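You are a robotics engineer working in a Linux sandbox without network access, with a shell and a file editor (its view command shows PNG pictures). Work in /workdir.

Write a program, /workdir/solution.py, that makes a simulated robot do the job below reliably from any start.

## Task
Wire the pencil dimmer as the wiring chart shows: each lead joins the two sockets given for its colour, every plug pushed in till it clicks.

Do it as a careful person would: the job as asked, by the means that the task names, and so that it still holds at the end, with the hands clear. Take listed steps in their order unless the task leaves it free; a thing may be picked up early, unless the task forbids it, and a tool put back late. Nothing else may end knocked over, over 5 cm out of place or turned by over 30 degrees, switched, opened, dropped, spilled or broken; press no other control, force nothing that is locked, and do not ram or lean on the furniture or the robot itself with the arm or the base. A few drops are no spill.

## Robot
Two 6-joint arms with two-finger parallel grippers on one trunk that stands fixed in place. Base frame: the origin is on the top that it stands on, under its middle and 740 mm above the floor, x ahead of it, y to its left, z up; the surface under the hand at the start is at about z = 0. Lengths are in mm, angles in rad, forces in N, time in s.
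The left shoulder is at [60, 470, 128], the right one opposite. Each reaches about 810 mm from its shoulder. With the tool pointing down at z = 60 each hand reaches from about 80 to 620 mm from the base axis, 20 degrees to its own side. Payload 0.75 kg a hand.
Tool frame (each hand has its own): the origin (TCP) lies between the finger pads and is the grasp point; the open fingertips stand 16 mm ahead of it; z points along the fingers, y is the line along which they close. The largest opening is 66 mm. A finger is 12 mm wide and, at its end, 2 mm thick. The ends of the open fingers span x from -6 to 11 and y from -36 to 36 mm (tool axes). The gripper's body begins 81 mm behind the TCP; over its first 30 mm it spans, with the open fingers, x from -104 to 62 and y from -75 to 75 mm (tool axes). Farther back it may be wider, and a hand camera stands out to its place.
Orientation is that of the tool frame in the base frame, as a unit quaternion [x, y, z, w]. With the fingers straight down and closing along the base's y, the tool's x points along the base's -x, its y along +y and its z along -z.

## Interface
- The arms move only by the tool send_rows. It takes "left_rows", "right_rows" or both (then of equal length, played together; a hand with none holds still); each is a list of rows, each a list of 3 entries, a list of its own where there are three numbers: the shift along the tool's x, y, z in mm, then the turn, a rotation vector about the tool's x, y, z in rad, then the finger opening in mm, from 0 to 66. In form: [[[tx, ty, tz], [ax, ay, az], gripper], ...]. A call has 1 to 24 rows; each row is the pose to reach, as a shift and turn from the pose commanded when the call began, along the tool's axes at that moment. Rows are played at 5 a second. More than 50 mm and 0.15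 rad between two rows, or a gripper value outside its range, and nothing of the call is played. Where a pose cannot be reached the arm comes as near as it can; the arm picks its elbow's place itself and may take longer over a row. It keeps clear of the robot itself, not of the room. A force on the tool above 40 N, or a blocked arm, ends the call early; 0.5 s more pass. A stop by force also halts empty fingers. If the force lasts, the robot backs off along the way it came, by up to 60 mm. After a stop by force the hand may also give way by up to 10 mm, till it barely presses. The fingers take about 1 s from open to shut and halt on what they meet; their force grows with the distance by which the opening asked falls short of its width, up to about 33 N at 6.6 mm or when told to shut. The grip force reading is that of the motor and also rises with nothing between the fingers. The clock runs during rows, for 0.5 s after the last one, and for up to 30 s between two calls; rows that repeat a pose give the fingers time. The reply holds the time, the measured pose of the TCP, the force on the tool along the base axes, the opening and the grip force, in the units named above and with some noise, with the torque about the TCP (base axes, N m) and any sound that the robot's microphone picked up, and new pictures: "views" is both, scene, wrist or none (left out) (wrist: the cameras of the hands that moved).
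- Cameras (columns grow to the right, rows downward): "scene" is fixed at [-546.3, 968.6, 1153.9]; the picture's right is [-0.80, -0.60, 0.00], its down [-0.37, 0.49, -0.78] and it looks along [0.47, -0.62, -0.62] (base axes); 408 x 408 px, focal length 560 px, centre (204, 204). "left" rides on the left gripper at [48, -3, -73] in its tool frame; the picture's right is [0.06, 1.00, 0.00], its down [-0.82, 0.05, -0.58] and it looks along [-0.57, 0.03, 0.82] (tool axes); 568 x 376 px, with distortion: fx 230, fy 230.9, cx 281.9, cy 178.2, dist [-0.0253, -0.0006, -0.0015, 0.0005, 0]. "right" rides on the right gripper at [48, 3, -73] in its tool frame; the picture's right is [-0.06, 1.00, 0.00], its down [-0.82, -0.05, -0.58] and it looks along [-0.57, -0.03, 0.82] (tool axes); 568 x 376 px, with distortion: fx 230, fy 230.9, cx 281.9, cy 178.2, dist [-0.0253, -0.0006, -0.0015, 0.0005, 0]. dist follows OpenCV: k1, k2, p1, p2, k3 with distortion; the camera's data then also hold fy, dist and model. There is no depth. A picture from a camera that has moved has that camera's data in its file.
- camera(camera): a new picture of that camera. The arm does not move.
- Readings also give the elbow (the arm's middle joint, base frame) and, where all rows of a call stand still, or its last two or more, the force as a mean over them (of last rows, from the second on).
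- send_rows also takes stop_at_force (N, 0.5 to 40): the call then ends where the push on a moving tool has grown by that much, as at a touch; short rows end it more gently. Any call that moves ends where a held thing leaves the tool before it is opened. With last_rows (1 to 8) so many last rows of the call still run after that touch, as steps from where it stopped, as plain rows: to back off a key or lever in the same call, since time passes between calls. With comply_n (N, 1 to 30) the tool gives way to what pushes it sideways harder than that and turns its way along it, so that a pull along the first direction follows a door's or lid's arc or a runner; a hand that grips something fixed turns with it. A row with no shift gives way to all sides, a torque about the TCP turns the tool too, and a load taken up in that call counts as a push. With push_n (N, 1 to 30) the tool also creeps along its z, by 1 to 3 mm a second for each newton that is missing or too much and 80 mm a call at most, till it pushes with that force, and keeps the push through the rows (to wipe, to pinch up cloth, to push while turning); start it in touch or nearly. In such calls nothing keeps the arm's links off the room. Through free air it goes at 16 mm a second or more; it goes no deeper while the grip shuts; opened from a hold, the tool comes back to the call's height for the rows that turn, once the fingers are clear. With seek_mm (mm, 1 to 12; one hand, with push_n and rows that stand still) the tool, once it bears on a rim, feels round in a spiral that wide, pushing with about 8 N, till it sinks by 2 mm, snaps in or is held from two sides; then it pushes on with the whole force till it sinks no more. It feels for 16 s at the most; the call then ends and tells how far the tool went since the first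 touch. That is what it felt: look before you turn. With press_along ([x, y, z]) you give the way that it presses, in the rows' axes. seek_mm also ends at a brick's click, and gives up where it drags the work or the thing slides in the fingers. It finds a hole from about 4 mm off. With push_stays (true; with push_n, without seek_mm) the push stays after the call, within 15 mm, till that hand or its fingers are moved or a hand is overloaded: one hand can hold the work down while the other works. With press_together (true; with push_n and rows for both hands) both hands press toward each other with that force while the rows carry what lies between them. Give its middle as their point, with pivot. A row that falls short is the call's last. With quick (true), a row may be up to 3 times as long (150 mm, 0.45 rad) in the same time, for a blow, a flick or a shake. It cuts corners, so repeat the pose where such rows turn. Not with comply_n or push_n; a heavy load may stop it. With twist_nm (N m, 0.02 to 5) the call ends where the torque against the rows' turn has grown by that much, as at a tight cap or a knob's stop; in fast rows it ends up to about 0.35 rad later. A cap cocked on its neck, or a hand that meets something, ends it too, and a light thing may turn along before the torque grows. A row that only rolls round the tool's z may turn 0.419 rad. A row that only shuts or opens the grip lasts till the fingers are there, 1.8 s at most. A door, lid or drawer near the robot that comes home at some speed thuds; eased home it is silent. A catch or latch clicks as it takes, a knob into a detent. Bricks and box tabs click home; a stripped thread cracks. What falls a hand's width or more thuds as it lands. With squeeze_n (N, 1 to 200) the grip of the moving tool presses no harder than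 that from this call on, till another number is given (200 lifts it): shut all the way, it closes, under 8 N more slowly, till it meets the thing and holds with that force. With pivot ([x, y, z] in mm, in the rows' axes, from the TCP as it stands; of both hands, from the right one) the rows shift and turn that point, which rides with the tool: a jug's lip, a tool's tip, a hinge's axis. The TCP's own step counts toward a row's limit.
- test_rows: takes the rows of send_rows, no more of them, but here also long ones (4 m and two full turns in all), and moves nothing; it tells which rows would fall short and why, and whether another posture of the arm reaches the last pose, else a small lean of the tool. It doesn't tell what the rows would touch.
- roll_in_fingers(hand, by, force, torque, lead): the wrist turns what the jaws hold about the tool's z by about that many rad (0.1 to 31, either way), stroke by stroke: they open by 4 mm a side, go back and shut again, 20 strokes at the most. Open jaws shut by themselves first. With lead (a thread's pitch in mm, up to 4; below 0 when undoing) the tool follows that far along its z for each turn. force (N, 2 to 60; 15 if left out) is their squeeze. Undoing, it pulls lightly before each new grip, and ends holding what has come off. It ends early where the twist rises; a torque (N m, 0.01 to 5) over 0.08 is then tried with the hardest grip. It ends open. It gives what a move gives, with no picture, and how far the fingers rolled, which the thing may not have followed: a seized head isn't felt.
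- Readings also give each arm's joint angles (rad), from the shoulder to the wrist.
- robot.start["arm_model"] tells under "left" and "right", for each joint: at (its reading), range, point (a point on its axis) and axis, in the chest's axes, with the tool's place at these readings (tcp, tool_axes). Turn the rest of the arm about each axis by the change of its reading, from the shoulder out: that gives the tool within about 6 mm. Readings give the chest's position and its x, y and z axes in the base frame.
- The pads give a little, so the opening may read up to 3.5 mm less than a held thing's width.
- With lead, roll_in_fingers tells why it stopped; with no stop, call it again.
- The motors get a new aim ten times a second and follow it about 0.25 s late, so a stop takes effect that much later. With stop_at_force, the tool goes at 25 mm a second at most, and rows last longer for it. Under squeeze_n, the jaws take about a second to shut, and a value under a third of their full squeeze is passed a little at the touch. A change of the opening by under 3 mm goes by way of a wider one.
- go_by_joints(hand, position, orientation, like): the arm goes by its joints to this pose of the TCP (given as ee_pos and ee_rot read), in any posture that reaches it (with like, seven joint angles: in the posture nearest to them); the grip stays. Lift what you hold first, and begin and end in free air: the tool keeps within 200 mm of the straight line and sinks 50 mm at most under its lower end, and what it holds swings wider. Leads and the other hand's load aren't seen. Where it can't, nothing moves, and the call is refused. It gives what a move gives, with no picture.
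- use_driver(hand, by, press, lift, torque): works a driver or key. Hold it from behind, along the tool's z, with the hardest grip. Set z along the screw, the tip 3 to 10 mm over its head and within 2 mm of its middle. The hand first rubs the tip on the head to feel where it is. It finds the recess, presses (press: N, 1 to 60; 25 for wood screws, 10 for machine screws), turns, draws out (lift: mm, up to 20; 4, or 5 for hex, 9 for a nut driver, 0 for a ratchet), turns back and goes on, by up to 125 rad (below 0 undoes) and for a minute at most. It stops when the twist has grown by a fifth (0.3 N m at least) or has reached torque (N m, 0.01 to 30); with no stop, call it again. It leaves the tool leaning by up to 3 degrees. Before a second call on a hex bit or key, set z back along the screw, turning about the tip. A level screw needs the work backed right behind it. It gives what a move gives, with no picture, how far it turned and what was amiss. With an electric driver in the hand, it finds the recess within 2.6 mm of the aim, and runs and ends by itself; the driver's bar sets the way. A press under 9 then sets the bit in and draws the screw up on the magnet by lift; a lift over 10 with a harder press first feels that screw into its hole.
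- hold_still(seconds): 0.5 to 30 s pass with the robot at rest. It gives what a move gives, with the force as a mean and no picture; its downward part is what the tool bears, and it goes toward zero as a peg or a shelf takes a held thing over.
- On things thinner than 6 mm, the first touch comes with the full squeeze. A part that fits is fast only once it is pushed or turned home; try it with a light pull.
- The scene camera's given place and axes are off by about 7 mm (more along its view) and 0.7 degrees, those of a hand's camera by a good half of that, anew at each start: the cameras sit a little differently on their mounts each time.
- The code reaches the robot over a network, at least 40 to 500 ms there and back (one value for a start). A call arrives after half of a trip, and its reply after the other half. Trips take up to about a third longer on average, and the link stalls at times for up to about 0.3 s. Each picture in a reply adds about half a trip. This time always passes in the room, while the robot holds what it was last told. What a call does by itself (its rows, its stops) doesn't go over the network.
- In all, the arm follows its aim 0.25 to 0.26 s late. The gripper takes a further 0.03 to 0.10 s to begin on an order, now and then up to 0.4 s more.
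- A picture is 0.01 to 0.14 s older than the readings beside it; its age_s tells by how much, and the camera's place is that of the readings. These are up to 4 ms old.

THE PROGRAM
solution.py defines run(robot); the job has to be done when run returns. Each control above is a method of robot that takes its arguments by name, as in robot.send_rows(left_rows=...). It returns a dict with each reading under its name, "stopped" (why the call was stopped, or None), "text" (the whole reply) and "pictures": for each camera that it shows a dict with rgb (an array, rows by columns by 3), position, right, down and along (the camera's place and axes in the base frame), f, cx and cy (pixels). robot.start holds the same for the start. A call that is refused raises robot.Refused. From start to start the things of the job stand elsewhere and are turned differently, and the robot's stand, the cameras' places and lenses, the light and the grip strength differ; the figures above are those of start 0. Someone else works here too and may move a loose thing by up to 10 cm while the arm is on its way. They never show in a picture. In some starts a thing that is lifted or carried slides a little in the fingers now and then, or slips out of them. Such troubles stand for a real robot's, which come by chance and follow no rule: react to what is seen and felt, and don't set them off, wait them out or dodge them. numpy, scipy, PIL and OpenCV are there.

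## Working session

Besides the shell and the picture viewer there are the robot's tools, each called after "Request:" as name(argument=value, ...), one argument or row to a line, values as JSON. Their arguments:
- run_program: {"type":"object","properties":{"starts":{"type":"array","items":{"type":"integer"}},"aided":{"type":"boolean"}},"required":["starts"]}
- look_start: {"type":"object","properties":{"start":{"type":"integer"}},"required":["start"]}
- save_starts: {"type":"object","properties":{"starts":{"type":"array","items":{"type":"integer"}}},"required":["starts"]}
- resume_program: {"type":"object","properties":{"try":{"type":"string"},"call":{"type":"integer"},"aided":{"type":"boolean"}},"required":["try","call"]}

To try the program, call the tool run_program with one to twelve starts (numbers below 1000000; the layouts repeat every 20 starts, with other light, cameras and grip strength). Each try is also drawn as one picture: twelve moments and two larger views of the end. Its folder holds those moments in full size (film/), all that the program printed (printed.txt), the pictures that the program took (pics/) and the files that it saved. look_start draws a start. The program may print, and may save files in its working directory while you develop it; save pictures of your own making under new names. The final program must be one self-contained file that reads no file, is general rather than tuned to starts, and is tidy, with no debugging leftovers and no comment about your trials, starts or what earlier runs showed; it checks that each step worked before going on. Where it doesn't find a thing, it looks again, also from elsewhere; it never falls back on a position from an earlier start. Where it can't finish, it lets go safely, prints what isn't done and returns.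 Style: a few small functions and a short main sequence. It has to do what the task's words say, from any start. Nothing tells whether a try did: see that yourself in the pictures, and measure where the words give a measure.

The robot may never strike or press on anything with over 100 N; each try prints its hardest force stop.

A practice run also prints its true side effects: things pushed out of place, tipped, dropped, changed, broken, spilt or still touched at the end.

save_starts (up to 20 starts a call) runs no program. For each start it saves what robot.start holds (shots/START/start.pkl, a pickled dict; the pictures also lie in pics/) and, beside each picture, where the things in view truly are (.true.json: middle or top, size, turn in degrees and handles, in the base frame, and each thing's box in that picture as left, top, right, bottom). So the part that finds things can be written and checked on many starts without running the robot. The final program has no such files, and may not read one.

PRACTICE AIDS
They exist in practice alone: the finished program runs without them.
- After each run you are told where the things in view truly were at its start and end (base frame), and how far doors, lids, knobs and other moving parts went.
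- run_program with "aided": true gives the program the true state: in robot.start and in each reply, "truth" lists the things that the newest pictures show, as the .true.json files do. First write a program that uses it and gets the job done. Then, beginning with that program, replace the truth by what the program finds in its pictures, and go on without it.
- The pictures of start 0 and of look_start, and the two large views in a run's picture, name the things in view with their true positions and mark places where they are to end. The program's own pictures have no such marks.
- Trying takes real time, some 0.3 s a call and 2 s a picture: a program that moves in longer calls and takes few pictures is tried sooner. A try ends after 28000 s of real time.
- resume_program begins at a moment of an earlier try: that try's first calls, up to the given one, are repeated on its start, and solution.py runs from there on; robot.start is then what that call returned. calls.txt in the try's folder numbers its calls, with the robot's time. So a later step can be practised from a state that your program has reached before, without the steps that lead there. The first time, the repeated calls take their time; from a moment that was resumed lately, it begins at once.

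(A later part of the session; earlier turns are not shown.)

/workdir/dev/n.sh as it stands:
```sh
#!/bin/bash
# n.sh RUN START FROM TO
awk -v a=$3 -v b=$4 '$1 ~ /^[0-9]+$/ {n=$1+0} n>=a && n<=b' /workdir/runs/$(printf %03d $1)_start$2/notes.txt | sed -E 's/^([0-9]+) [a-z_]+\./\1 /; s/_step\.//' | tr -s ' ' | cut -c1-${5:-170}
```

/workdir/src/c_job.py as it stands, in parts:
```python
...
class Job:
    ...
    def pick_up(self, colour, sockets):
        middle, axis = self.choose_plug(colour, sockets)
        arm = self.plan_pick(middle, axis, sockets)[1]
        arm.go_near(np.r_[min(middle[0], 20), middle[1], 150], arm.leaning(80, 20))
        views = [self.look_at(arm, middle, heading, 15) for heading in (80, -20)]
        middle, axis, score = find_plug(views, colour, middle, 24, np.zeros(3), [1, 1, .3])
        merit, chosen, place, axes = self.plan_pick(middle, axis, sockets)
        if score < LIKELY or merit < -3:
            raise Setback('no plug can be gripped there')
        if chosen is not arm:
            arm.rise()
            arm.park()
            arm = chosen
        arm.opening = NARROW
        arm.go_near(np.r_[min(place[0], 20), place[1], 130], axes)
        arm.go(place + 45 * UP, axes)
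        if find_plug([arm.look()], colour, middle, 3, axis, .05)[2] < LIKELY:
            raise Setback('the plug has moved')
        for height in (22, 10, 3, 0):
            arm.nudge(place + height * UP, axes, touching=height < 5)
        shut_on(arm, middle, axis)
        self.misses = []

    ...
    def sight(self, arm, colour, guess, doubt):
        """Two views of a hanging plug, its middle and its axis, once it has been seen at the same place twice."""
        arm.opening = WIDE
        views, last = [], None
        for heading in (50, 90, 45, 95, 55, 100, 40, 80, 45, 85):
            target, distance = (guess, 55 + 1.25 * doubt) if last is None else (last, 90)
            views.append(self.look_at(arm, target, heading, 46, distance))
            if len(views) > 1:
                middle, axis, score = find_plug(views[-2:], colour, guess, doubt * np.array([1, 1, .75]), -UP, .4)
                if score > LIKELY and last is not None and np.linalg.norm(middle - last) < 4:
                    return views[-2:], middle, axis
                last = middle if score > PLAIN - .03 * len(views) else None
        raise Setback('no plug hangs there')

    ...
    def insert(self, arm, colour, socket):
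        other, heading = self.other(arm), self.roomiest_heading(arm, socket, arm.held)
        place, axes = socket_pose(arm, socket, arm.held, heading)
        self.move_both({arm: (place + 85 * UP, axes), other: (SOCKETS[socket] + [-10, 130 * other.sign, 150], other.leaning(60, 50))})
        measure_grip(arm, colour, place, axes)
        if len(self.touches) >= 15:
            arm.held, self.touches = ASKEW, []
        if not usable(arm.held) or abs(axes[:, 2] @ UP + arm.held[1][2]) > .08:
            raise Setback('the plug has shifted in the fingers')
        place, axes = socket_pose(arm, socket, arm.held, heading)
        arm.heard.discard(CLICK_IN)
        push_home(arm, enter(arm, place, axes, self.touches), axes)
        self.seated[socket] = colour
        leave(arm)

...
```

Request:
run_program(
  starts=[20,22,25,26,27,33,37,38],
  aided=true,
)

```text
start 20: the program ran to its end; ended at 2018 s after 1338 calls; force stops 0; side effects: red patch b is still touched; red patch is still touched; picture: runs/017_start20/film.png
truly, at the start (base frame, mm): red patch lead middle [237.0, 240.0, 15.0]; red banana plug middle [216.0, 147.0, 18.0], turned 178.0 degrees; red banana plug middle [258.0, 147.0, 18.0], turned 178.0 degrees; yellow patch lead middle [237.0, -429.0, 15.0]; yellow banana plug middle [216.0, -336.0, 18.0], turned 178.0 degrees; yellow banana plug middle [258.0, -336.0, 18.0], turned 178.0 degrees; green patch lead middle [335.0, 240.0, 15.0]; green banana plug middle [314.0, 147.0, 18.0], turned 178.0 degrees; green banana plug middle [356.0, 147.0, 18.0], turned 178.0 degrees; blue patch lead middle [335.0, -430.0, 15.0]; blue banana plug middle [314.0, -336.0, 18.0], turned 178.0 degrees; blue banana plug middle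 [356.0, -336.0, 18.0], turned 178.0 degrees; orange patch lead middle [433.0, 240.0, 15.0]; orange banana plug middle [412.0, 147.0, 18.0], turned 178.0 degrees; orange banana plug middle [454.0, 147.0, 18.0], turned 178.0 degrees; black patch lead middle [433.0, -429.0, 15.0]
truly, at the end (base frame, mm): red patch lead middle [230.0, 22.0, 358.0]; red banana plug middle [229.0, -25.0, 344.0], turned -21.0 degrees; red banana plug middle [219.0, 3.0, 368.0], turned -128.0 degrees; yellow patch lead middle [344.0, -75.0, 86.0]; yellow banana plug middle [303.0, -5.0, 46.0], turned 147.0 degrees; yellow banana plug middle [303.0, -125.0, 46.0], turned -1.0 degrees; green patch lead middle [331.0, -124.0, 69.0]; green banana plug middle [303.0, -65.0, 46.0], turned 179.0 degrees; green banana plug middle [302.0, -185.0, 46.0], turned -12.0 degrees; blue patch lead middle [365.0, -223.0, 84.0]; blue banana plug middle [302.0, -245.0, 46.0], turned 123.0 degrees; blue banana plug middle [366.0, -245.0, 46.0], turned 46.0 degrees; orange patch lead middle [404.0, -121.0, 65.0]; orange banana plug middle [367.0, -65.0, 46.0], turned 150.0 degrees; black patch lead middle [394.0, -89.0, 82.0]; black banana plug middle [367.0, -125.0, 46.0], turned 29.0 degrees

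start 22: the program ran to its end; ended at 880 s after 670 calls; force stops 0; side effects: none; picture: runs/017_start22/film.png
truly, at the start (base frame, mm): red patch lead middle [237.0, 240.0, 15.0]; red banana plug middle [216.0, 146.0, 18.0], turned 178.0 degrees; red banana plug middle [258.0, 146.0, 18.0], turned 178.0 degrees; yellow patch lead middle [237.0, -430.0, 15.0]; yellow banana plug middle [216.0, -336.0, 18.0], turned 178.0 degrees; yellow banana plug middle [258.0, -336.0, 18.0], turned 178.0 degrees; green patch lead middle [335.0, 240.0, 15.0]; green banana plug middle [314.0, 146.0, 18.0], turned 178.0 degrees; green banana plug middle [356.0, 146.0, 18.0], turned 178.0 degrees; blue patch lead middle [335.0, -430.0, 15.0]; blue banana plug middle [314.0, -336.0, 18.0], turned 178.0 degrees; blue banana plug middle [356.0, -336.0, 18.0], turned 178.0 degrees; orange patch lead middle [433.0, 240.0, 15.0]; orange banana plug middle [412.0, 146.0, 18.0], turned 178.0 degrees; orange banana plug middle [454.0, 146.0, 18.0], turned 178.0 degrees; black patch lead middle [433.0, -430.0, 15.0]
truly, at the end (base frame, mm): red patch lead middle [369.0, 43.0, 82.0]; red banana plug middle [303.0, 55.0, 46.0], turned 134.0 degrees; red banana plug middle [367.0, 55.0, 46.0], turned 156.0 degrees; yellow patch lead middle [344.0, -75.0, 83.0]; yellow banana plug middle [303.0, -5.0, 46.0], turned 146.0 degrees; yellow banana plug middle [303.0, -125.0, 46.0], turned 0.0 degrees; green patch lead middle [331.0, -124.0, 68.0]; green banana plug middle [303.0, -65.0, 46.0], turned 180.0 degrees; green banana plug middle [302.0, -185.0, 46.0], turned -14.0 degrees; blue patch lead middle [366.0, -241.0, 78.0]; blue banana plug middle [302.0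, -245.0, 46.0], turned 9.0 degrees; blue banana plug middle [366.0, -245.0, 46.0], turned 12.0 degrees; orange patch lead middle [410.0, -123.0, 73.0]; orange banana plug middle [366.0, -185.0, 46.0], turned 31.0 degrees; orange banana plug middle [367.0, -65.0, 46.0], turned 149.0 degrees; black patch lead middle [394.0, -84.0, 74.0]

start 25: the program ran to its end; ended at 2206 s after 1445 calls; force stops 1, the hardest at 40 N; side effects: blue patch b is still touched; blue patch is still touched; picture: runs/017_start25/film.png
truly, at the start (base frame, mm): red patch lead middle [237.0, 290.0, 15.0]; red banana plug middle [216.0, 196.0, 18.0], turned 178.0 degrees; red banana plug middle [258.0, 196.0, 18.0], turned 178.0 degrees; yellow patch lead middle [237.0, -380.0, 15.0]; yellow banana plug middle [216.0, -286.0, 18.0], turned 178.0 degrees; yellow banana plug middle [258.0, -286.0, 18.0], turned 178.0 degrees; green patch lead middle [335.0, 290.0, 15.0]; green banana plug middle [314.0, 196.0, 18.0], turned 178.0 degrees; green banana plug middle [356.0, 196.0, 18.0], turned 178.0 degrees; blue patch lead middle [335.0, -380.0, 15.0]; blue banana plug middle [314.0, -286.0, 18.0], turned 178.0 degrees; blue banana plug middle [356.0, -286.0, 18.0], turned 178.0 degrees; orange patch lead middle [433.0, 290.0, 15.0]; orange banana plug middle [412.0, 196.0, 18.0], turned 178.0 degrees; orange banana plug middle [454.0, 196.0, 18.0], turned 178.0 degrees; black patch lead middle [433.0, -380.0, 15.0]
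truly, at the end (base frame, mm): red patch lead middle [367.0, 125.0, 80.0]; red banana plug middle [367.0, 106.0, 46.0], turned -48.0 degrees; red banana plug middle [303.0, 106.0, 46.0], turned 134.0 degrees; yellow patch lead middle [334.0, -32.0, 54.0]; yellow banana plug middle [303.0, -74.0, 46.0], turned 1.0 degrees; yellow banana plug middle [303.0, 46.0, 46.0], turned -165.0 degrees; green patch lead middle [326.0, -65.0, 56.0]; green banana plug middle [303.0, -14.0, 46.0], turned 176.0 degrees; green banana plug middle [303.0, -134.0, 46.0], turned -8.0 degrees; blue patch lead middle [228.0, 44.0, 228.0]; blue banana plug middle [250.0, 52.0, 91.0], turned -42.0 degrees; blue banana plug middle [220.0, 0.0, 374.0], turned 51.0 degrees; orange patch lead middle [405.0, -71.0, 66.0]; orange banana plug middle [367.0, -14.0, 46.0], turned 153.0 degrees; black patch lead middle [404.0, -23.0, 68.0]; black banana plug middle [367.0, -74.0, 46.0], turned 28.0 degrees

start 26: the program ran to its end; ended at 907 s after 712 calls; force stops 0; side effects: none; picture: runs/017_start26/film.png
truly, at the start (base frame, mm): red patch lead middle [237.0, 190.0, 15.0]; red banana plug middle [216.0, 97.0, 18.0], turned 178.0 degrees; red banana plug middle [258.0, 97.0, 18.0], turned 178.0 degrees; yellow patch lead middle [237.0, -479.0, 15.0]; yellow banana plug middle [216.0, -386.0, 18.0], turned 178.0 degrees; yellow banana plug middle [258.0, -386.0, 18.0], turned 178.0 degrees; green patch lead middle [335.0, 190.0, 15.0]; green banana plug middle [314.0, 97.0, 18.0], turned 178.0 degrees; green banana plug middle [356.0, 97.0, 18.0], turned 178.0 degrees; blue patch lead middle [335.0, -480.0, 15.0]; blue banana plug middle [314.0, -386.0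, 18.0], turned 178.0 degrees; blue banana plug middle [356.0, -386.0, 18.0], turned 178.0 degrees; orange patch lead middle [433.0, 190.0, 15.0]; orange banana plug middle [412.0, 97.0, 18.0], turned 178.0 degrees; orange banana plug middle [454.0, 97.0, 18.0], turned 178.0 degrees; black patch lead middle [433.0, -479.0, 15.0]
truly, at the end (base frame, mm): red patch lead middle [367.0, -3.0, 76.0]; red banana plug middle [303.0, 5.0, 46.0], turned 178.0 degrees; red banana plug middle [367.0, 4.0, 46.0], turned 167.0 degrees; yellow patch lead middle [344.0, -126.0, 85.0]; yellow banana plug middle [303.0, -55.0, 46.0], turned 144.0 degrees; yellow banana plug middle [303.0, -175.0, 46.0], turned 0.0 degrees; green patch lead middle [326.0, -182.0, 65.0]; green banana plug middle [303.0, -115.0, 46.0], turned 95.0 degrees; green banana plug middle [303.0, -235.0, 46.0], turned -13.0 degrees; blue patch lead middle [366.0, -272.0, 87.0]; blue banana plug middle [303.0, -295.0, 46.0], turned 110.0 degrees; blue banana plug middle [367.0, -295.0, 46.0], turned 57.0 degrees; orange patch lead middle [405.0, -172.0, 65.0]; orange banana plug middle [367.0, -115.0, 46.0], turned 150.0 degrees; orange banana plug middle [367.0, -235.0, 46.0], turned -16.0 degrees; black patch lead middle [391.0, -138.0, 76.0]

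start 27: the program ran to its end; ended at 1165 s after 975 calls; force stops 1, the hardest at 40 N; side effects: none; picture: runs/017_start27/film.png
truly, at the start (base frame, mm): red patch lead middle [229.0, 235.0, 15.0]; red banana plug middle [208.0, 142.0, 18.0], turned 178.0 degrees; red banana plug middle [250.0, 142.0, 18.0], turned 178.0 degrees; yellow patch lead middle [229.0, -434.0, 15.0]; yellow banana plug middle [208.0, -341.0, 18.0], turned 178.0 degrees; yellow banana plug middle [250.0, -341.0, 18.0], turned 178.0 degrees; green patch lead middle [327.0, 235.0, 15.0]; green banana plug middle [306.0, 142.0, 18.0], turned 178.0 degrees; green banana plug middle [348.0, 142.0, 18.0], turned 178.0 degrees; blue patch lead middle [327.0, -434.0, 15.0]; blue banana plug middle [306.0, -341.0, 18.0], turned 178.0 degrees; blue banana plug middle [348.0, -341.0, 18.0], turned 178.0 degrees; orange patch lead middle [425.0, 235.0, 15.0]; orange banana plug middle [404.0, 142.0, 18.0], turned 178.0 degrees; orange banana plug middle [446.0, 142.0, 18.0], turned 178.0 degrees; black patch lead middle [425.0, -434.0, 15.0]
truly, at the end (base frame, mm): red patch lead middle [360.0, 55.0, 73.0]; red banana plug middle [294.0, 51.0, 46.0], turned 136.0 degrees; red banana plug middle [358.0, 52.0, 47.0], turned -156.0 degrees; yellow patch lead middle [323.0, -76.0, 60.0]; yellow banana plug middle [294.0, -9.0, 46.0], turned 154.0 degrees; yellow banana plug middle [295.0, -129.0, 46.0], turned 132.0 degrees; green patch lead middle [302.0, -143.0, 50.0]; green banana plug middle [295.0, -69.0, 46.0], turned 85.0 degrees; green banana plug middle [295.0, -189.0, 46.0], turned -86.0 degrees; blue patch lead middle [354.0, -245.0, 78.0]; blue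 banana plug middle [295.0, -249.0, 46.0], turned 6.0 degrees; blue banana plug middle [359.0, -249.0, 46.0], turned -132.0 degrees; orange patch lead middle [397.0, -125.0, 66.0]; orange banana plug middle [359.0, -69.0, 46.0], turned 153.0 degrees; orange banana plug middle [359.0, -189.0, 46.0], turned -16.0 degrees; black patch lead middle [402.0, -74.0, 74.0]

start 33: the program ran to its end; ended at 1104 s after 753 calls; force stops 0; side effects: none; picture: runs/017_start33/film.png
truly, at the start (base frame, mm): red patch lead middle [237.0, 240.0, 15.0]; red banana plug middle [216.0, 147.0, 18.0], turned 178.0 degrees; red banana plug middle [258.0, 147.0, 18.0], turned 178.0 degrees; yellow patch lead middle [237.0, -429.0, 15.0]; yellow banana plug middle [216.0, -336.0, 18.0], turned 178.0 degrees; yellow banana plug middle [258.0, -336.0, 18.0], turned 178.0 degrees; green patch lead middle [335.0, 240.0, 15.0]; green banana plug middle [314.0, 147.0, 18.0], turned 178.0 degrees; green banana plug middle [356.0, 147.0, 18.0], turned 178.0 degrees; blue patch lead middle [335.0, -430.0, 15.0]; blue banana plug middle [314.0, -336.0, 18.0], turned 178.0 degrees; blue banana plug middle [356.0, -336.0, 18.0], turned 178.0 degrees; orange patch lead middle [433.0, 240.0, 15.0]; orange banana plug middle [412.0, 147.0, 18.0], turned 178.0 degrees; orange banana plug middle [454.0, 147.0, 18.0], turned 178.0 degrees; black patch lead middle [433.0, -429.0, 15.0]
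truly, at the end (base frame, mm): red patch lead middle [367.0, 49.0, 79.0]; red banana plug middle [302.0, 55.0, 46.0], turned 134.0 degrees; red banana plug middle [366.0, 55.0, 46.0], turned 165.0 degrees; yellow patch lead middle [345.0, -73.0, 91.0]; yellow banana plug middle [302.0, -5.0, 46.0], turned 147.0 degrees; yellow banana plug middle [302.0, -125.0, 46.0], turned 2.0 degrees; green patch lead middle [328.0, -126.0, 69.0]; green banana plug middle [302.0, -65.0, 46.0], turned -180.0 degrees; green banana plug middle [302.0, -185.0, 46.0], turned -9.0 degrees; blue patch lead middle [372.0, -252.0, 75.0]; blue banana plug middle [302.0, -245.0, 46.0], turned 10.0 degrees; blue banana plug middle [367.0, -245.0, 46.0], turned -10.0 degrees; orange patch lead middle [346.0, -138.0, 64.0]; orange banana plug middle [366.0, -65.0, 46.0], turned -29.0 degrees; orange banana plug middle [366.0, -185.0, 47.0], turned -7.0 degrees; black patch lead middle [405.0, -52.0, 76.0]

start 37: the program ran to its end; ended at 948 s after 715 calls; force stops 0; side effects: none; picture: runs/017_start37/film.png
truly, at the start (base frame, mm): red patch lead middle [237.0, 240.0, 15.0]; red banana plug middle [216.0, 147.0, 18.0], turned 178.0 degrees; red banana plug middle [258.0, 147.0, 18.0], turned 178.0 degrees; yellow patch lead middle [237.0, -429.0, 15.0]; yellow banana plug middle [216.0, -336.0, 18.0], turned 178.0 degrees; yellow banana plug middle [258.0, -336.0, 18.0], turned 178.0 degrees; green patch lead middle [335.0, 240.0, 15.0]; green banana plug middle [314.0, 147.0, 18.0], turned 178.0 degrees; green banana plug middle [356.0, 147.0, 18.0], turned 178.0 degrees; blue patch lead middle [335.0, -430.0, 15.0]; blue banana plug middle [314.0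, -336.0, 18.0], turned 178.0 degrees; blue banana plug middle [356.0, -336.0, 18.0], turned 178.0 degrees; orange patch lead middle [433.0, 240.0, 15.0]; orange banana plug middle [412.0, 147.0, 18.0], turned 178.0 degrees; orange banana plug middle [454.0, 147.0, 18.0], turned 178.0 degrees; black patch lead middle [433.0, -429.0, 15.0]
truly, at the end (base frame, mm): red patch lead middle [367.0, 48.0, 77.0]; red banana plug middle [303.0, 55.0, 47.0], turned 134.0 degrees; red banana plug middle [366.0, 56.0, 46.0], turned 164.0 degrees; yellow patch lead middle [344.0, -76.0, 77.0]; yellow banana plug middle [303.0, -5.0, 46.0], turned 146.0 degrees; yellow banana plug middle [303.0, -125.0, 46.0], turned -1.0 degrees; green patch lead middle [331.0, -122.0, 69.0]; green banana plug middle [303.0, -65.0, 46.0], turned 179.0 degrees; green banana plug middle [303.0, -185.0, 46.0], turned -12.0 degrees; blue patch lead middle [368.0, -240.0, 79.0]; blue banana plug middle [303.0, -245.0, 46.0], turned 10.0 degrees; blue banana plug middle [367.0, -245.0, 46.0], turned 0.0 degrees; orange patch lead middle [366.0, -140.0, 62.0]; orange banana plug middle [367.0, -185.0, 46.0], turned 151.0 degrees; orange banana plug middle [367.0, -65.0, 46.0], turned -168.0 degrees; black patch lead middle [398.0, -79.0, 68.0]

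start 38: the program ran to its end; ended at 1170 s after 751 calls; force stops 0; side effects: none; picture: runs/017_start38/film.png
truly, at the start (base frame, mm): red patch lead middle [237.0, 240.0, 15.0]; red banana plug middle [216.0, 146.0, 18.0], turned 178.0 degrees; red banana plug middle [258.0, 146.0, 18.0], turned 178.0 degrees; yellow patch lead middle [237.0, -430.0, 15.0]; yellow banana plug middle [216.0, -336.0, 18.0], turned 178.0 degrees; yellow banana plug middle [258.0, -336.0, 18.0], turned 178.0 degrees; green patch lead middle [335.0, 240.0, 15.0]; green banana plug middle [314.0, 146.0, 18.0], turned 178.0 degrees; green banana plug middle [356.0, 146.0, 18.0], turned 178.0 degrees; blue patch lead middle [335.0, -430.0, 15.0]; blue banana plug middle [314.0, -336.0, 18.0], turned 178.0 degrees; blue banana plug middle [356.0, -336.0, 18.0], turned 178.0 degrees; orange patch lead middle [433.0, 240.0, 15.0]; orange banana plug middle [412.0, 146.0, 18.0], turned 178.0 degrees; orange banana plug middle [454.0, 146.0, 18.0], turned 178.0 degrees; black patch lead middle [433.0, -430.0, 15.0]
truly, at the end (base frame, mm): red patch lead middle [374.0, 48.0, 85.0]; red banana plug middle [302.0, 55.0, 46.0], turned 134.0 degrees; red banana plug middle [366.0, 56.0, 46.0], turned 164.0 degrees; yellow patch lead middle [346.0, -70.0, 88.0]; yellow banana plug middle [302.0, -5.0, 46.0], turned 147.0 degrees; yellow banana plug middle [303.0, -125.0, 48.0], turned 8.0 degrees; green patch lead middle [312.0, -124.0, 67.0]; green banana plug middle [302.0, -185.0, 46.0], turned 107.0 degrees; green banana plug middle [302.0, -65.0, 46.0], turned 178.0 degrees; blue patch lead middle [370.0, -259.0, 76.0]; blue banana plug middle [303.0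, -245.0, 46.0], turned 4.0 degrees; blue banana plug middle [366.0, -245.0, 46.0], turned -33.0 degrees; orange patch lead middle [404.0, -122.0, 66.0]; orange banana plug middle [366.0, -65.0, 46.0], turned 149.0 degrees; orange banana plug middle [366.0, -185.0, 47.0], turned -11.0 degrees; black patch lead middle [405.0, -67.0, 71.0]
```

```bash
cd /workdir && python3 dev/sum.py 17 | sed 's/ SNAP/!/g; s/the plug has shifted in the fingers/shift/g; s/no plug can be gripped there/nogrip/g; s/no plug hangs there/nohang/g' | grep -E '^0|\*\*|PRINT' | sed -E 's/( \.[0-9]{2}){6,}/ ../g' | cut -c1-900
```

```text
017_start20 
  PRINT faults {'blue': 'first', 'red': 'high', 'orange': 'low'} chart ok 
  orange: |26 .89 .83 .72 .84 1.04 |65 THUD **FAULT low** |75 .89 .85 .71 .88 1.04 |114 1.14 1.22 1.25 |131 1.35 e0p2! |151 1.22 e0p1! 
  blue: |399 1.17 1.13 .69 1.22 1.25 |412 1.12 1.34 1.32 |429 **FAULT first** |437 .. |462 1.18 e0p1! |481 1.01 1.01 1.06 |495 |497 1.27 e0p1! 
  red: |519 1.25 1.16 .70 1.21 1.18 |558 THUD **FAULT high** |572 1.39 1.20 .75 1.18 1.21 |611 .92 1.23 1.27 1.30 |629 |634 1.16 1.15 1.21 |648 |653 .87 .82 .91 |667 **the lead has slipped** |670 .86 .81 .92 |684 **the lead has slipped** |687 .84 .83 .92 |701 **the lead has slipped** |704 .87 .82 .91 |718 **the lead has slipped** |721 .86 .82 .92 |735 **the lead has slipped** |738 .83 .79 .89 |752 **the lead has slipped** |755 .84 .82 .92 |769 **the lead has slipped** |772 .86 .84 .93 |786 **the lead has slipped** |789 .83 .80 .92 |803 **the lead has slipped** |813 .65 .67 .36 1.30 1.31 |852 .83 1.30 1.38 1.35 |870 |875 .87 .86 .89 |890 |896 1.18 1.20 1.21 |910 **the lead has slipped** |913 1.19 1.21 1.21 |927 **the lead has slipped** |930 1.18 1.20 1.21 |944 **the lead has slipped** |947 1.20 1.21 1.22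 |961 **the lead has slipped** |964 1.19 1.20 1.20 |978 **the lead has slipped** |981 
  PRINT EXC       ^^^^^^^^^^^^^^^^^^^^^^^^^^^^^^ 
017_start22 
  PRINT faults {'orange': 'drag', 'blue': 'low', 'yellow': 'first'} chart ok 
  orange: |26 .95 .89 .75 .86 1.11 |65 **FAULT drag** |77 .97 .93 .76 .93 1.09 |116 1.18 1.20 1.26 |133 1.32 e0p2! |153 1.28 e0p2! 
  yellow: |322 .97 .90 .64 .99 1.19 |335 1.00 1.15 1.18 |352 **FAULT first** |360 .90 1.16 1.19 |375 1.34 e0p1! |394 1.33 e0p2! 
  blue: |415 1.20 1.20 .70 1.28 1.33 |454 THUD **FAULT low** |464 1.19 1.14 .65 1.28 1.31 |503 1.06 1.37 1.30 |520 1.29 e1p1! |542 1.02 1.04 1.06 |556 |558 1.37 e0p2! 
  PRINT Not wired: nothing 
017_start25 
  PRINT faults {'yellow': 'drag', 'blue': 'second', 'green': 'low'} chart ok 
  green: |198 1.17 1.15 .67 1.13 1.13 |211 THUD **FAULT low** |221 1.18 1.16 .68 1.16 1.10 |260 1.16 1.24 1.30 |277 1.25 e0p1! |295 1.21 e0p1! 
  yellow: |315 1.02 .93 .62 1.10 1.20 |328 **FAULT drag** |340 1.15 .97 .64 1.08 1.24 |379 1.19 1.26 1.27 |396 1.35 e0p1! |415 1.35 e0p1! 
  blue: |437 1.30 1.24 .72 1.30 1.32 |450 1.36 1.41 1.36 |467 **FAULT second** |476 1.33 1.41 1.38 |491 1.39 **shift** |499 1.40 e0p1! |518 1.17 1.15 1.19 |532 |534 1.15 **the pin does not find the hole** |589 1.20 **the plug does not click** |657 .70 **shift** |667 |671 |686 POP .00 .93 .88 .87 .89 |707 **the lead has slipped** |710 .86 .86 .91 |725 **the lead has slipped** |728 .86 .83 .88 |743 **the lead has slipped** |746 .84 .84 .89 |761 **the lead has slipped** |764 .83 .86 .88 .99 |784 **the lead has slipped** |787 .83 .85 .91 |802 **the lead has slipped** 
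  blue: |1110 1.37 1.16 .72 1.29 1.36 |1123 1.25 1.35 1.28 **the fingers have missed the plug** |1143 1.23 1.35 1.27 **the fingers have missed the plug** |1161 1.23 1.34 1.35 **the fingers have missed the plug** |1179 1.24 1.35 1.33 **the fingers have missed the plug** |1197 1.28 1.37 1.12 **the fingers have missed the plug** |1215 1.27 1.36 1.36 **the fingers have missed the plug** |1233 1.22 1.35 1.34 **the fingers have missed the plug** |1251 1.28 1.36 1.37 **the fingers have missed the plug** |1269 1.20 1.34 1.37 **the fingers have missed the plug** |1287 1.26 1.35 1.38 **the fingers have missed the plug** |1305 1.23 1.32 1.36 **the fingers have missed the plug** |1323 1.27 1.35 1.29 **the fingers have missed the plug** |1341 1.27 1.35 1.24 **the fingers have missed the plug** |1359 1.29 1.34 1.14 **the fingers have missed the plug** |1377 1.29 1.34 1.21 **the fingers have missed the
  PRINT EXC       ^^^^^^^^^^^^^^^^^^^^^^^^^^^^^^ 
017_start26 
  PRINT faults {'blue': 'first', 'orange': 'low', 'red': 'after'} chart ok 
  orange: |26 .90 .84 .73 .82 1.07 |65 THUD **FAULT low** |75 .88 .84 .76 .85 1.02 |114 1.21 1.26 1.31 |131 1.36 e0p2! |153 1.30 e0p1! 
  blue: |396 1.24 1.21 .72 1.25 1.33 |409 .94 1.30 1.38 1.34 |428 **FAULT first** |436 .72 .77 .69 .85 |454 1.29 e0p2! |485 1.09 1.08 1.16 |499 |501 1.33 e0p1! 
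  red: |522 1.28 1.26 .76 1.20 1.21 |561 .99 1.26 1.30 1.34 |580 1.38 e0p1! |599 1.37 1.42 1.34 |613 |615 **FAULT after** |625 POP |639 .95 1.31 1.31 1.34 |657 1.41 e0p2! |676 1.28 1.37 1.29 |690 |692 1.35 e0p1! 
  PRINT Not wired: nothing 
017_start27 
  PRINT faults {'yellow': 'second', 'black': 'drag', 'green': 'after'} chart ok 
  black: |123 .91 .84 .66 1.16 1.30 |136 **FAULT drag** |148 .86 .84 .72 1.13 1.23 |187 1.00 1.29 1.37 1.39 |206 1.32 e0p1! |225 1.23 e0p1! 
  green: |245 1.15 1.13 .70 1.14 1.18 |258 .95 1.28 1.33 1.33 |277 1.27 e0p1! |299 **FAULT after** |309 |323 POP 1.08 1.11 1.08 1.10 |341 1.22 e0p1! |360 1.11 e1p1! 
  yellow: |383 .97 .89 .65 1.05 1.17 |422 .88 1.08 1.18 1.19 |441 **FAULT second** |449 .91 .99 1.05 1.02 |466 1.34 e0p2! |486 1.29 e0p2! 
  PRINT Not wired: nothing 
017_start33 
  PRINT faults {'orange': 'first', 'black': 'high', 'blue': 'second'} chart ok 
  orange: |26 .73 .71 .60 .73 .85 |65 1.17 1.23 1.28 |82 **FAULT first** |90 1.08 1.13 1.18 |105 1.21 e0p2! |125 1.33 e0p2! 
  black: |149 .88 .81 .67 1.13 1.29 |188 THUD **FAULT high** |202 1.12 .90 .76 .96 1.03 |241 .. |267 |274 1.05 1.01 .94 |288 1.20 e0p2! |308 1.23 e0p2! 
  green: |329 1.06 1.04 .63 1.06 1.04 |342 1.13 1.29 1.31 |359 1.10 **shift** |367 1.19 e0p5! |394 1.20 e0p1! 
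  blue: |512 1.19 1.18 .67 1.23 1.29 |525 .95 1.09 1.11 |542 **FAULT second** |551 1.07 1.09 1.11 |566 1.20 e1p1! |593 1.02 1.02 1.08 |607 |609 1.25 e0p2! 
  PRINT Not wired: nothing 
017_start37 
  PRINT faults {'blue': 'second', 'green': 'low', 'orange': 'high'} chart ok 
  orange: |26 .79 .76 .66 .74 .98 |65 THUD **FAULT high** |79 .94 .62 .45 1.05 1.19 |119 1.03 1.03 1.06 |136 1.28 e0p2! |155 1.26 e4p1! 
  green: |278 1.12 1.11 .63 1.10 1.11 |291 THUD **FAULT low** |301 1.10 1.09 .63 1.11 1.06 |340 1.17 1.30 1.32 |357 1.17 e0p1! |375 1.24 e0p1! 
  blue: |478 1.24 1.22 .71 1.24 1.35 |491 .98 1.09 1.12 |508 **FAULT second** |517 1.08 1.10 1.14 |532 1.34 e0p1! |551 1.19 1.17 1.19 |565 |567 1.28 e0p1! 
  PRINT Not wired: nothing 
017_start38 
  PRINT faults {'red': 'low', 'green': 'drag', 'black': 'high'} chart ok 
  black: |122 1.10 1.00 .75 1.19 1.35 |135 THUD **FAULT high** |149 1.30 .76 .69 1.22 1.17 |189 1.12 1.11 1.08 .97 |207 |212 .99 .98 .94 |226 1.23 e0p2! |246 1.19 e1p2! 
  green: |275 1.15 1.11 .66 1.10 1.13 |288 **FAULT drag** |300 1.12 1.09 .66 1.08 1.16 |339 1.13 1.20 1.27 |356 1.25 e0p2! |376 1.20 e0p2! 
  red: |602 1.19 1.18 .69 1.13 1.11 |615 THUD **FAULT low** |625 1.19 1.18 .64 1.19 1.13 |664 1.12 1.34 1.37 1.38 |683 1.27 e0p3! |712 1.23 1.28 1.23 |726 |728 1.26 e0p2! 
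  PRINT Not wired: nothing 
```

```bash
cd /workdir && python3 dev/sum.py 17:38 | grep yellow; grep -n "STEP yellow" runs/017_start38/notes.txt | cut -c1-150; bash dev/n.sh 17 38 478 500 150 | cut -c1-130
```

```text
  yellow: |400 1.12 .90 .68 1.12 1.23 |413 .85 1.02 1.13 1.14 |432 1.31 e0p2 SNAP |452 1.34 e2p4 SNAP 
477:STEP yellow [1, 2, 3, 4, 8, 10] [None, None]
496:STEP yellow [1, 2, 3, 4, 8, 10] [None, (48, array([2.1, 0. , 1.2]))]
520:STEP yellow [1, 2, 3, 4, 8, 10] [(52, array([ 5.9,  0. , -1.3])), (48, array([2.1, 0. , 1.2]))]
543:STEP yellow [1, 2, 3, 4, 7, 8, 10] [None, (48, array([2.1, 0. , 1.2]))]
478 touch.nudge R 742.5 [-27.3 -30.4 34.2] lag [-2 17 1 6 0 -2] F [1 0 5] w 10.9
479 touch.nudge R 743.6 [-27.7 -30.3 30.9] lag [ -1 14 -3 10 -12 -4] F [-1 -3 4] w 10.9
480 touch.nudge R 744.7 [-27.4 -30.3 28.2] lag [ 0 20 5 7 -8 0] F [-1 3 9] w 10.9
481 touch.press R 745.7 [-27.8 -30.7 25.3] lag [-2 21 6 14 -6 -7] F [1 3 8] w 10.9
482 touch.press R 746.7 [-28.2 -30.3 19.9] lag [ -4 20 6 25 -4 -21] F [3 9 8] w 10.9
483 push_home.press R 747.8 [-28.2 -30.2 15.1] lag [ -6 31 14 5 -18 9] F [-4 2 17] w 10.9
484 push_home.press R 748.8 [-28.3 -30. 13.3] lag [ -7 34 15 16 -18 -2] F [-3 -1 18] w 10.9
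485 push_home.press R 749.8 [-28.4 -30.1 12.8] lag [ -8 37 18 21 -21 -3] F [-3 0 21] w 10.9
486 push_home.press R 750.9 [-28.4 -30.1 12.4] lag [ -8 43 18 30 -19 -8] F [-4 2 25] w 10.9 heard: snap
487 _insert2.insert.push_home R 751.9 [-28.6 -30. 12.3] lag [-2 -2 1 0 -3 -1] F [ 2 0 -2] w 10.9
488 push_home.grip R 753.1 [-29. -30. 12.2] lag [-3 -2 0 1 -3 0] F [ 2 -1 -1] w 17.7
489 push_home.grip R 754.3 [-29. -30.1 12.3] lag [-3 -2 2 -2 -6 1] F [ 1 -4 0] w 10.9
490 push_home.press R 755.3 [-28.9 -30.2 12.4] lag [ -9 29 13 25 -21 -8] F [-1 3 18] w 10.9
491 push_home.press R 756.3 [-28.9 -30.3 12.2] lag [ -9 37 17 29 -22 -7] F [-2 4 20] w 10.9
492 push_home.press R 757.4 [-28.5 -30.3 11.7] lag [ -7 44 18 37 -19 -8] F [-4 3 28] w 10.9
493 _insert2.insert.leave R 758.4 [-28.7 -30.2 12.1] lag [-1 0 3 -4 -4 2] F [ 1 -2 1] w 10.9
494 release.grip R 760.1 [-30.2 -29.1 12.4] lag [-5 0 3 -4 -4 3] F [-1 -4 0] w 27.6
495 go_near.go R 761.3 [-73.7 -32.2 40.3] lag [ 5 -30 -4 7 1 -6] F [ 0 -1 -8] w 27.8
496 go_near.go R 762.7 [-74.9 -32.6 128.9] lag [ -8 -25 -14 14 -1 -18] F [ 1 0 -9] w 27.8
497 clear_hands.park L 765.8 [-73.7 394.5 164.7] lag [ -4 -9 3 4 9 -14] F [ 7 -7 2] w 65.8
498 clear_hands.park R 768.3 [ -76.4 -199.1 169.2] lag [-13 -15 13 9 -1 -12] F [9 9 4] w 65.8
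STEP blue [1, 2, 3, 4, 7, 8, 9, 10] [None, None]
 FIND [321, 323, 325] blue 1.28 [ 21.2 -241.1 -19.7] [ 2 100 -5] err [ 1.5 0.9 -0.1] ang [3.1 0.6]
 FIND [321, 323, 325] blue 1.23 [ -20.8 -241.4 -19.2] [ 5 99 -14] err [ 1.1 0.5 -0.5] ang [8.2 1.4]
 FIND [321, 323, 325] blue 0.70 [ -31.3 -233.3 2. ] [-4 99 12] err [-22.5 -1.1 7.6] ang [-7.2 -1.3]
499 go_near.go R 781.4 [ -22.1 -241.3 155.9] lag [ 1 17 3 -3 -4 -5] F [0 0 7] w 65.8
500 go_near.go R 782.9 [ -26.6 -273.3 65.1] lag [ -2 19 5 -15 -7 3] F [0 2 6] w 65.8
```

```bash
cd /workdir && bash dev/n.sh 17 25 526 667 150 | grep -v "touch.nudge\|LOOK\|PRINT\|measure_grip.go" | sed -E 's/ lag \[[^]]*\]//; s/ [0-9]+\.[0-9] \[/ [/' | cut -c1-130
```

```text
 FIND [524, 526] blue 1.15 [-97.9 -88.2 103.3] [ 6 8 -99] err [ 0.6 -0.4 -0.2] ang [ 1.5 -2.3]
527 take.go R [-117.2 -109.9 107. ] F [-2 2 6] w 43.9
 FIND [524, 526, 528] blue 1.19 [-97.9 -88.1 102.8] [ 6 7 -100] err [ 0.6 -0.5 0.2] ang [ 1. -1.9]
529 take.nudge R [-103.9 -96.1 102.5] F [ -6 -10 -1] w 43.9
530 take.nudge R [-97.8 -88.7 105.4] F [ -6 -10 -1] w 43.9
531 take.nudge R [-95.1 -85. 106.7] F [ -6 -10 0] w 43.9
532 shut_on.grip R [-94.8 -84.3 106.5] F [-5 -9 -1] w 11.5
STEP blue [1, 2, 3, 4, 7, 8, 9, 10, 11] ['by its wire', (52, array([ 5.7, -0. , -2.2]))]
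533 release.grip L [-99.3 -99.9 165.1] F [-3 7 1] w 28.4
534 go_near.go L [-99.5 -49.5 180. ] F [ 5 -14 -1] w 28.4
STEP blue [1, 2, 3, 4, 7, 8, 9, 10, 11] [None, (52, array([ 5.7, -0. , -2.2]))]
535 _insert2.insert.move_both R [ 34.1 -145.4 113.3] F [0 2 4] w 11.5
535 _insert2.insert.move_both L [ 20.2 -18.5 155.9] F [-6 15 -3] w 28.4
 FIND [536, 538, 540] blue 1.15 [ 31.2 -152.5 49.2] [ -5 -8 -100] err [-1.8 0.1 0.8] ang [-5.4 -0.1]
547 touch.press R [ 35.8 -140.6 29.8] F [ 2 3 10] w 11.5
548 touch.press R [ 35.9 -140.6 29.6] F [-1 -2 12] w 11.5
549 touch.press R [ 36.1 -140.5 29.7] F [ 2 -1 12] w 11.5
558 touch.press R [ 37.1 -141.6 29.2] F [ 2 2 11] w 11.5
559 touch.press R [ 36.9 -142.4 29. ] F [ 0 0 13] w 11.5
560 touch.press R [ 36.3 -142.7 28.8] F [-2 0 11] w 11.5
567 touch.press R [ 35.8 -143. 28.8] F [-1 0 12] w 11.5
568 touch.press R [ 35.6 -143. 28.6] F [ 0 0 16] w 11.5
569 touch.press R [ 35.6 -142.9 28.7] F [ 0 0 15] w 11.5
575 touch.press R [ 37.8 -139.5 29. ] F [ 3 1 10] w 11.5
576 touch.press R [ 37.9 -139.6 29. ] F [ 0 2 11] w 11.5
577 touch.press R [ 37.8 -139.5 28.9] F [ 1 2 12] w 11.5
583 touch.press R [ 38.4 -143.4 28.5] F [ 1 2 10] w 11.5
584 touch.press R [ 38.5 -143.1 28.4] F [-2 -2 12] w 11.5
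585 touch.press R [ 38.7 -143.1 28.7] F [ 0 2 12] w 11.5
SETBACK the pin does not find the hole
586 release.grip L [ 20.5 -19.9 153.2] F [-1 2 1] w 28.4
587 go_near.go L [ -2.4 14.8 181.7] F [ 7 -13 2] w 28.4
588 recover.park L [-82.1 338.3 170.1] F [ 7 -8 3] w 65.9
589 go_near.go R [ 36.2 -147.9 122.5] F [ 1 -1 -7] w 11.5
STEP blue [1, 2, 3, 4, 7, 8, 9, 10, 11] [None, (55, array([ 9.7, -0. , -5. ]))]
590 _insert2.insert.move_both R [ 36.6 -141.7 116. ] F [ 3 -1 6] w 11.5
590 _insert2.insert.move_both L [ 19.5 -18.1 154.2] F [-6 14 -2] w 65.9
 FIND [591, 593, 595] blue 1.20 [ 35.1 -145. 53.3] [ 1 -1 -100] err [-1.5 -0.3 -0.3] ang [-0.2 0.9]
601 touch.press R [ 38. -142.7 27.7] F [ 2 2 10] w 11.5
602 touch.press R [ 37.8 -142.7 27.7] F [ 3 4 14] w 11.5
603 touch.press R [ 37.7 -143.1 27.7] F [ 5 5 12] w 11.5
612 touch.press R [ 34.4 -147.5 26.6] F [-1 1 10] w 11.2
613 touch.press R [ 34.2 -147.5 26.2] F [-1 -1 13] w 11.2
614 touch.press R [ 34. -147.8 25.2] F [ 0 1 14] w 11.2
620 touch.press R [ 31.8 -144.3 24.8] F [ 1 0 10] w 11.2
621 touch.press R [ 31.7 -144.3 24.5] F [-4 -3 16] w 11.2
622 touch.press R [ 31.6 -144. 24.5] F [ 0 2 13] w 11.2
628 touch.press R [ 30.4 -148.4 23.4] F [2 2 7] w 11.2
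629 touch.press R [ 30.5 -148.2 23.3] F [-2 -1 16] w 11.2
630 touch.press R [ 30.6 -148.3 23.1] F [-6 -2 13] w 11.2
631 push_home.press R [ 32.1 -146.9 22.5] F [-5 -2 21] w 11.2
632 push_home.press R [ 31.6 -148.4 18.9] F [-4 -4 18] w 11.2
633 push_home.press R [ 29.4 -151.2 10.4] F [ 4 4 13] w 11.2
634 push_home.press R [ 27.6 -152.2 7.5] F [ 3 5 14] w 11.2
635 _insert2.insert.push_home R [ 27.5 -152.3 7.2] F [5 1 2] w 11.2
636 push_home.grip R [ 27.8 -152.5 7.2] F [ 0 -1 1] w 17.6
637 push_home.grip R [ 27.8 -152.5 7.2] F [1 0 1] w 11.5
638 push_home.press R [ 26.8 -153.3 6.6] F [10 8 4] w 11.5
639 push_home.press R [ 26.1 -154.4 6.3] F [10 10 8] w 11.5
640 push_home.press R [ 25.8 -155. 5.9] F [13 10 8] w 11.5
641 _insert2.insert.push_home R [ 25.5 -155.2 6. ] F [2 5 0] w 11.5
642 push_home.grip R [ 25.9 -155.1 6.5] F [3 3 3] w 16.6
643 push_home.grip R [ 25.6 -155.3 6.3] F [4 2 1] w 11.5
644 push_home.press R [ 24. -156.5 6.4] F [13 9 2] w 11.5
645 push_home.press R [ 23.7 -156.8 6.1] F [12 6 6] w 11.5
646 push_home.press R [ 23.2 -156.9 5.6] F [ 9 6 10] w 11.5
647 push_home.press R [ 22.9 -157.3 5.2] F [11 9 12] w 11.5
648 _insert2.insert.push_home R [ 23. -156.9 5.5] F [-3 -5 6] w 11.5
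649 push_home.grip R [ 22.9 -156.4 6. ] F [2 1 1] w 16.6
650 push_home.grip R [ 23.6 -156.6 6.6] F [2 1 1] w 11.2
651 pull_out.press R [ 19. -156.6 15.5] F [-1 0 -9] w 11.2
652 pull_out.press R [ 23.1 -156.3 21. ] F [ 1 -2 -8] w 11.2
653 pull_out.press R [ 26.3 -153.6 28.2] F [ 2 -1 -7] w 11.2
SETBACK the plug does not click
654 release.grip L [ 20.1 -22.6 151.8] F [-1 1 0] w 65.9
655 go_near.go L [ -1.6 12.2 182.3] F [ 7 -14 1] w 65.9
656 recover.park L [-82.7 336.7 170. ] F [ 6 -7 4] w 65.9
657 go_near.go R [ 26.5 -157.3 124.7] F [ 2 0 -8] w 11.2
STEP blue [1, 2, 3, 4, 7, 8, 9, 10, 11] [None, (55, array([ 6.7, -0.4, -3.3]))]
658 _insert2.insert.move_both R [ 35.1 -144.4 113.9] F [ 2 -1 5] w 11.2
658 _insert2.insert.move_both L [ 21. -13.8 154. ] F [-6 13 -2] w 65.9
 FIND [659, 661, 663] blue 0.70 [ 37.2 -145.5 56.3] [ 9 -18 -98] err [-1.8 0.1 -3.3] ang [-6.3 9.7]
SETBACK the plug has shifted in the fingers
664 release.grip L [ 21.9 -16.2 154.7] F [-4 9 0] w 65.9
665 go_near.go L [ -0.6 20.6 183.1] F [ 8 -14 1] w 65.9
666 recover.park L [-82. 340.3 172.1] F [ 8 -8 3] w 65.9
667 go_near.go R [ 37.4 -147.2 121.5] F [ 0 0 -8] w 11.2
STEP blue [1, 2, 3, 4, 7, 8, 9, 10, 11] [None, 'askew']
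```

```bash
cd /workdir && cat dev/crops.py; cat dev/inh.py
```

```text
"""crops.py RUN:START[,..] tag  -> zoomed crops of the finds with overlay"""
import sys; sys.path.insert(0,'/workdir/dev')
from logs import *
def loadfinds(run):
    out=[]
    with open(rundir(run)+'/finds.pkl','rb') as f:
        while True:
            try: out.append(pickle.load(f))
            except EOFError: return out
def crop(m,v,p,ax,size=280,half=38,marks=True,text=''):
    c=v.pixels(p); s=size/(2*half*230/max((p-v.place)@v.axes[:,2],30))
    M=np.array([[-s,0,size/2+s*c[0]],[0,-s,size/2+s*c[1]]])
    im=cv2.warpAffine(v.rgb,M,(size,size),flags=cv2.INTER_CUBIC); im=(255*(im/255)**.7).astype(np.uint8)
    sd=m.unit(np.cross(ax,p-v.place))
    if marks:
        for q in v.pixels(p+m.EDGES[:,:3]@np.array([ax,sd,np.cross(ax,sd)])): cv2.circle(im,tuple(int(round(x*8)) for x in M@[*q,1]),8,(255,0,255),-1,cv2.LINE_AA,3)
    cv2.putText(im,f'{v.n} {text}',(3,12),0,.4,(0,255,255),1)
    return im
if __name__=='__main__':
    m=module('a_arm,b_see,c_job'); ims=[]
    for run in sys.argv[1].split(','):
        L={e['n']:e for e in loadlog(run) if 'side' in e}
        for f in loadfinds(run):
            if f['tag'].endswith(sys.argv[2]) and (len(sys.argv)<4 or f['colour'] in sys.argv[3] or str(f['views'][-1]) in sys.argv[3].split(',')):
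                for n in f['views'][-3:]: ims.append(crop(m,view_of(L[n],m),*f['out'][:2],text=run))
    grid(ims[:30],6); print(len(ims))
"""inh.py RUNS : first in-hand looks of each grip, with truth; cached"""
import sys; sys.path.insert(0,'/workdir/dev')
from ev import *
import os
def collect(m,runs):
    out=[]
    for run in runs:
        fn=f'/workdir/tmp/inh_{run.replace(":","_")}.pkl'
        if not os.path.exists(fn):
            log=loadlog(run); L={e['n']:e for e in log}; F=loadfinds(run); D=[]
            for f in F:
                if not f['tag'].endswith('measure_grip'): continue
                n=f['views'][-1]; e=L[n]; a=arm_of(e,m)
                T=[t for k in f['views'][::-1] for t in m.true_plugs(L[k]['r'].get('truth') or [],f['colour'],f['panel']) if np.linalg.norm(t[0]-f['out'][0])<15]
                sock=int(np.linalg.norm(m.SOCKETS-f['out'][0]*[1,1,0],axis=1).argmin())
                k=n+1; seq=[]
                while k in L and ('enter' in L[k]['tag'] or 'push_home' in L[k]['tag']): seq.append((L[k]['tag'],arm_of(L[k],m,e['side']).hand(),'snap' in L[k]['r'].get('text',''))); k+=1
                k=n-1; origin=None
                while origin is None:
                    t=L[k]['tag']
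                    if 'shut_on' in t and L[k]['state'][e['side']]['held'] is None and L[k]['state'][e['side']]['opening']==0: origin=t.split('.')[0]
                    if 'measure_grip' in t and k<n-4 and L[k].get('side')==e['side']: origin='again'
                    k-=1
                D.append(dict(run=run,f=f,es=[L[k] for k in f['views']],T=T[0] if T else None,sock=sock,seq=seq,origin=origin))
            pickle.dump(D,open(fn,'wb'))
        out+=pickle.load(open(fn,'rb'))
    return out
R15=['15:%d'%s for s in (0,2,5,6,7,13)]
if __name__=='__main__':
    m=module('a_arm,b_see,c_job,debug'); D=collect(m,R15)
    for s in (2,4,1,3,8,10,7,9,11,5,6,0):
        rows=[]
        for d in D:
            if d['sock']!=s or d['origin']=='again': continue
            v=view_of(d['es'][-1],m); a=arm_of(d['es'][-1],m); P,A=a.hand(); h=m.unit(A[:,2]*[1,1,0]); f=d['f']
            r=[np.nan]*8
            if d['T']: e1=err(m,v,*f['out'][:2],d['T']); e0=err(m,v,f['args'][0],f['args'][2],d['T']); r[:4]=e1[5],e0[5],e1[3],e0[3]
            ph=[x for x in d['seq'] if 'push_home' in x[0]]
            if ph:
                p,B=ph[0][1]
                for i,(c,ax) in enumerate((f['out'][:2],(f['args'][0],f['args'][2]))): t=p+B@((c+25*ax-P)@A)-m.SOCKETS[s]; r[4+i]=t@h; r[6+i]=t@A[:,1]
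            rows.append(r); o=d['origin']; c=f['colour']
        rows=np.array(rows); print(s+1,c,o,len(rows),*['%s %4.1f±%3.1f'%(k,a,b) for k,a,b in zip('tipfit tipprior angfit angprior seatfit seatprior sidefit sideprior'.split(),np.nanmean(rows,0),np.nanstd(rows,0))])
```

```bash
cd /workdir && python3 dev/logs.py 17:25 3 0.75 536 538 540 591 595 663
```

```text
6
```

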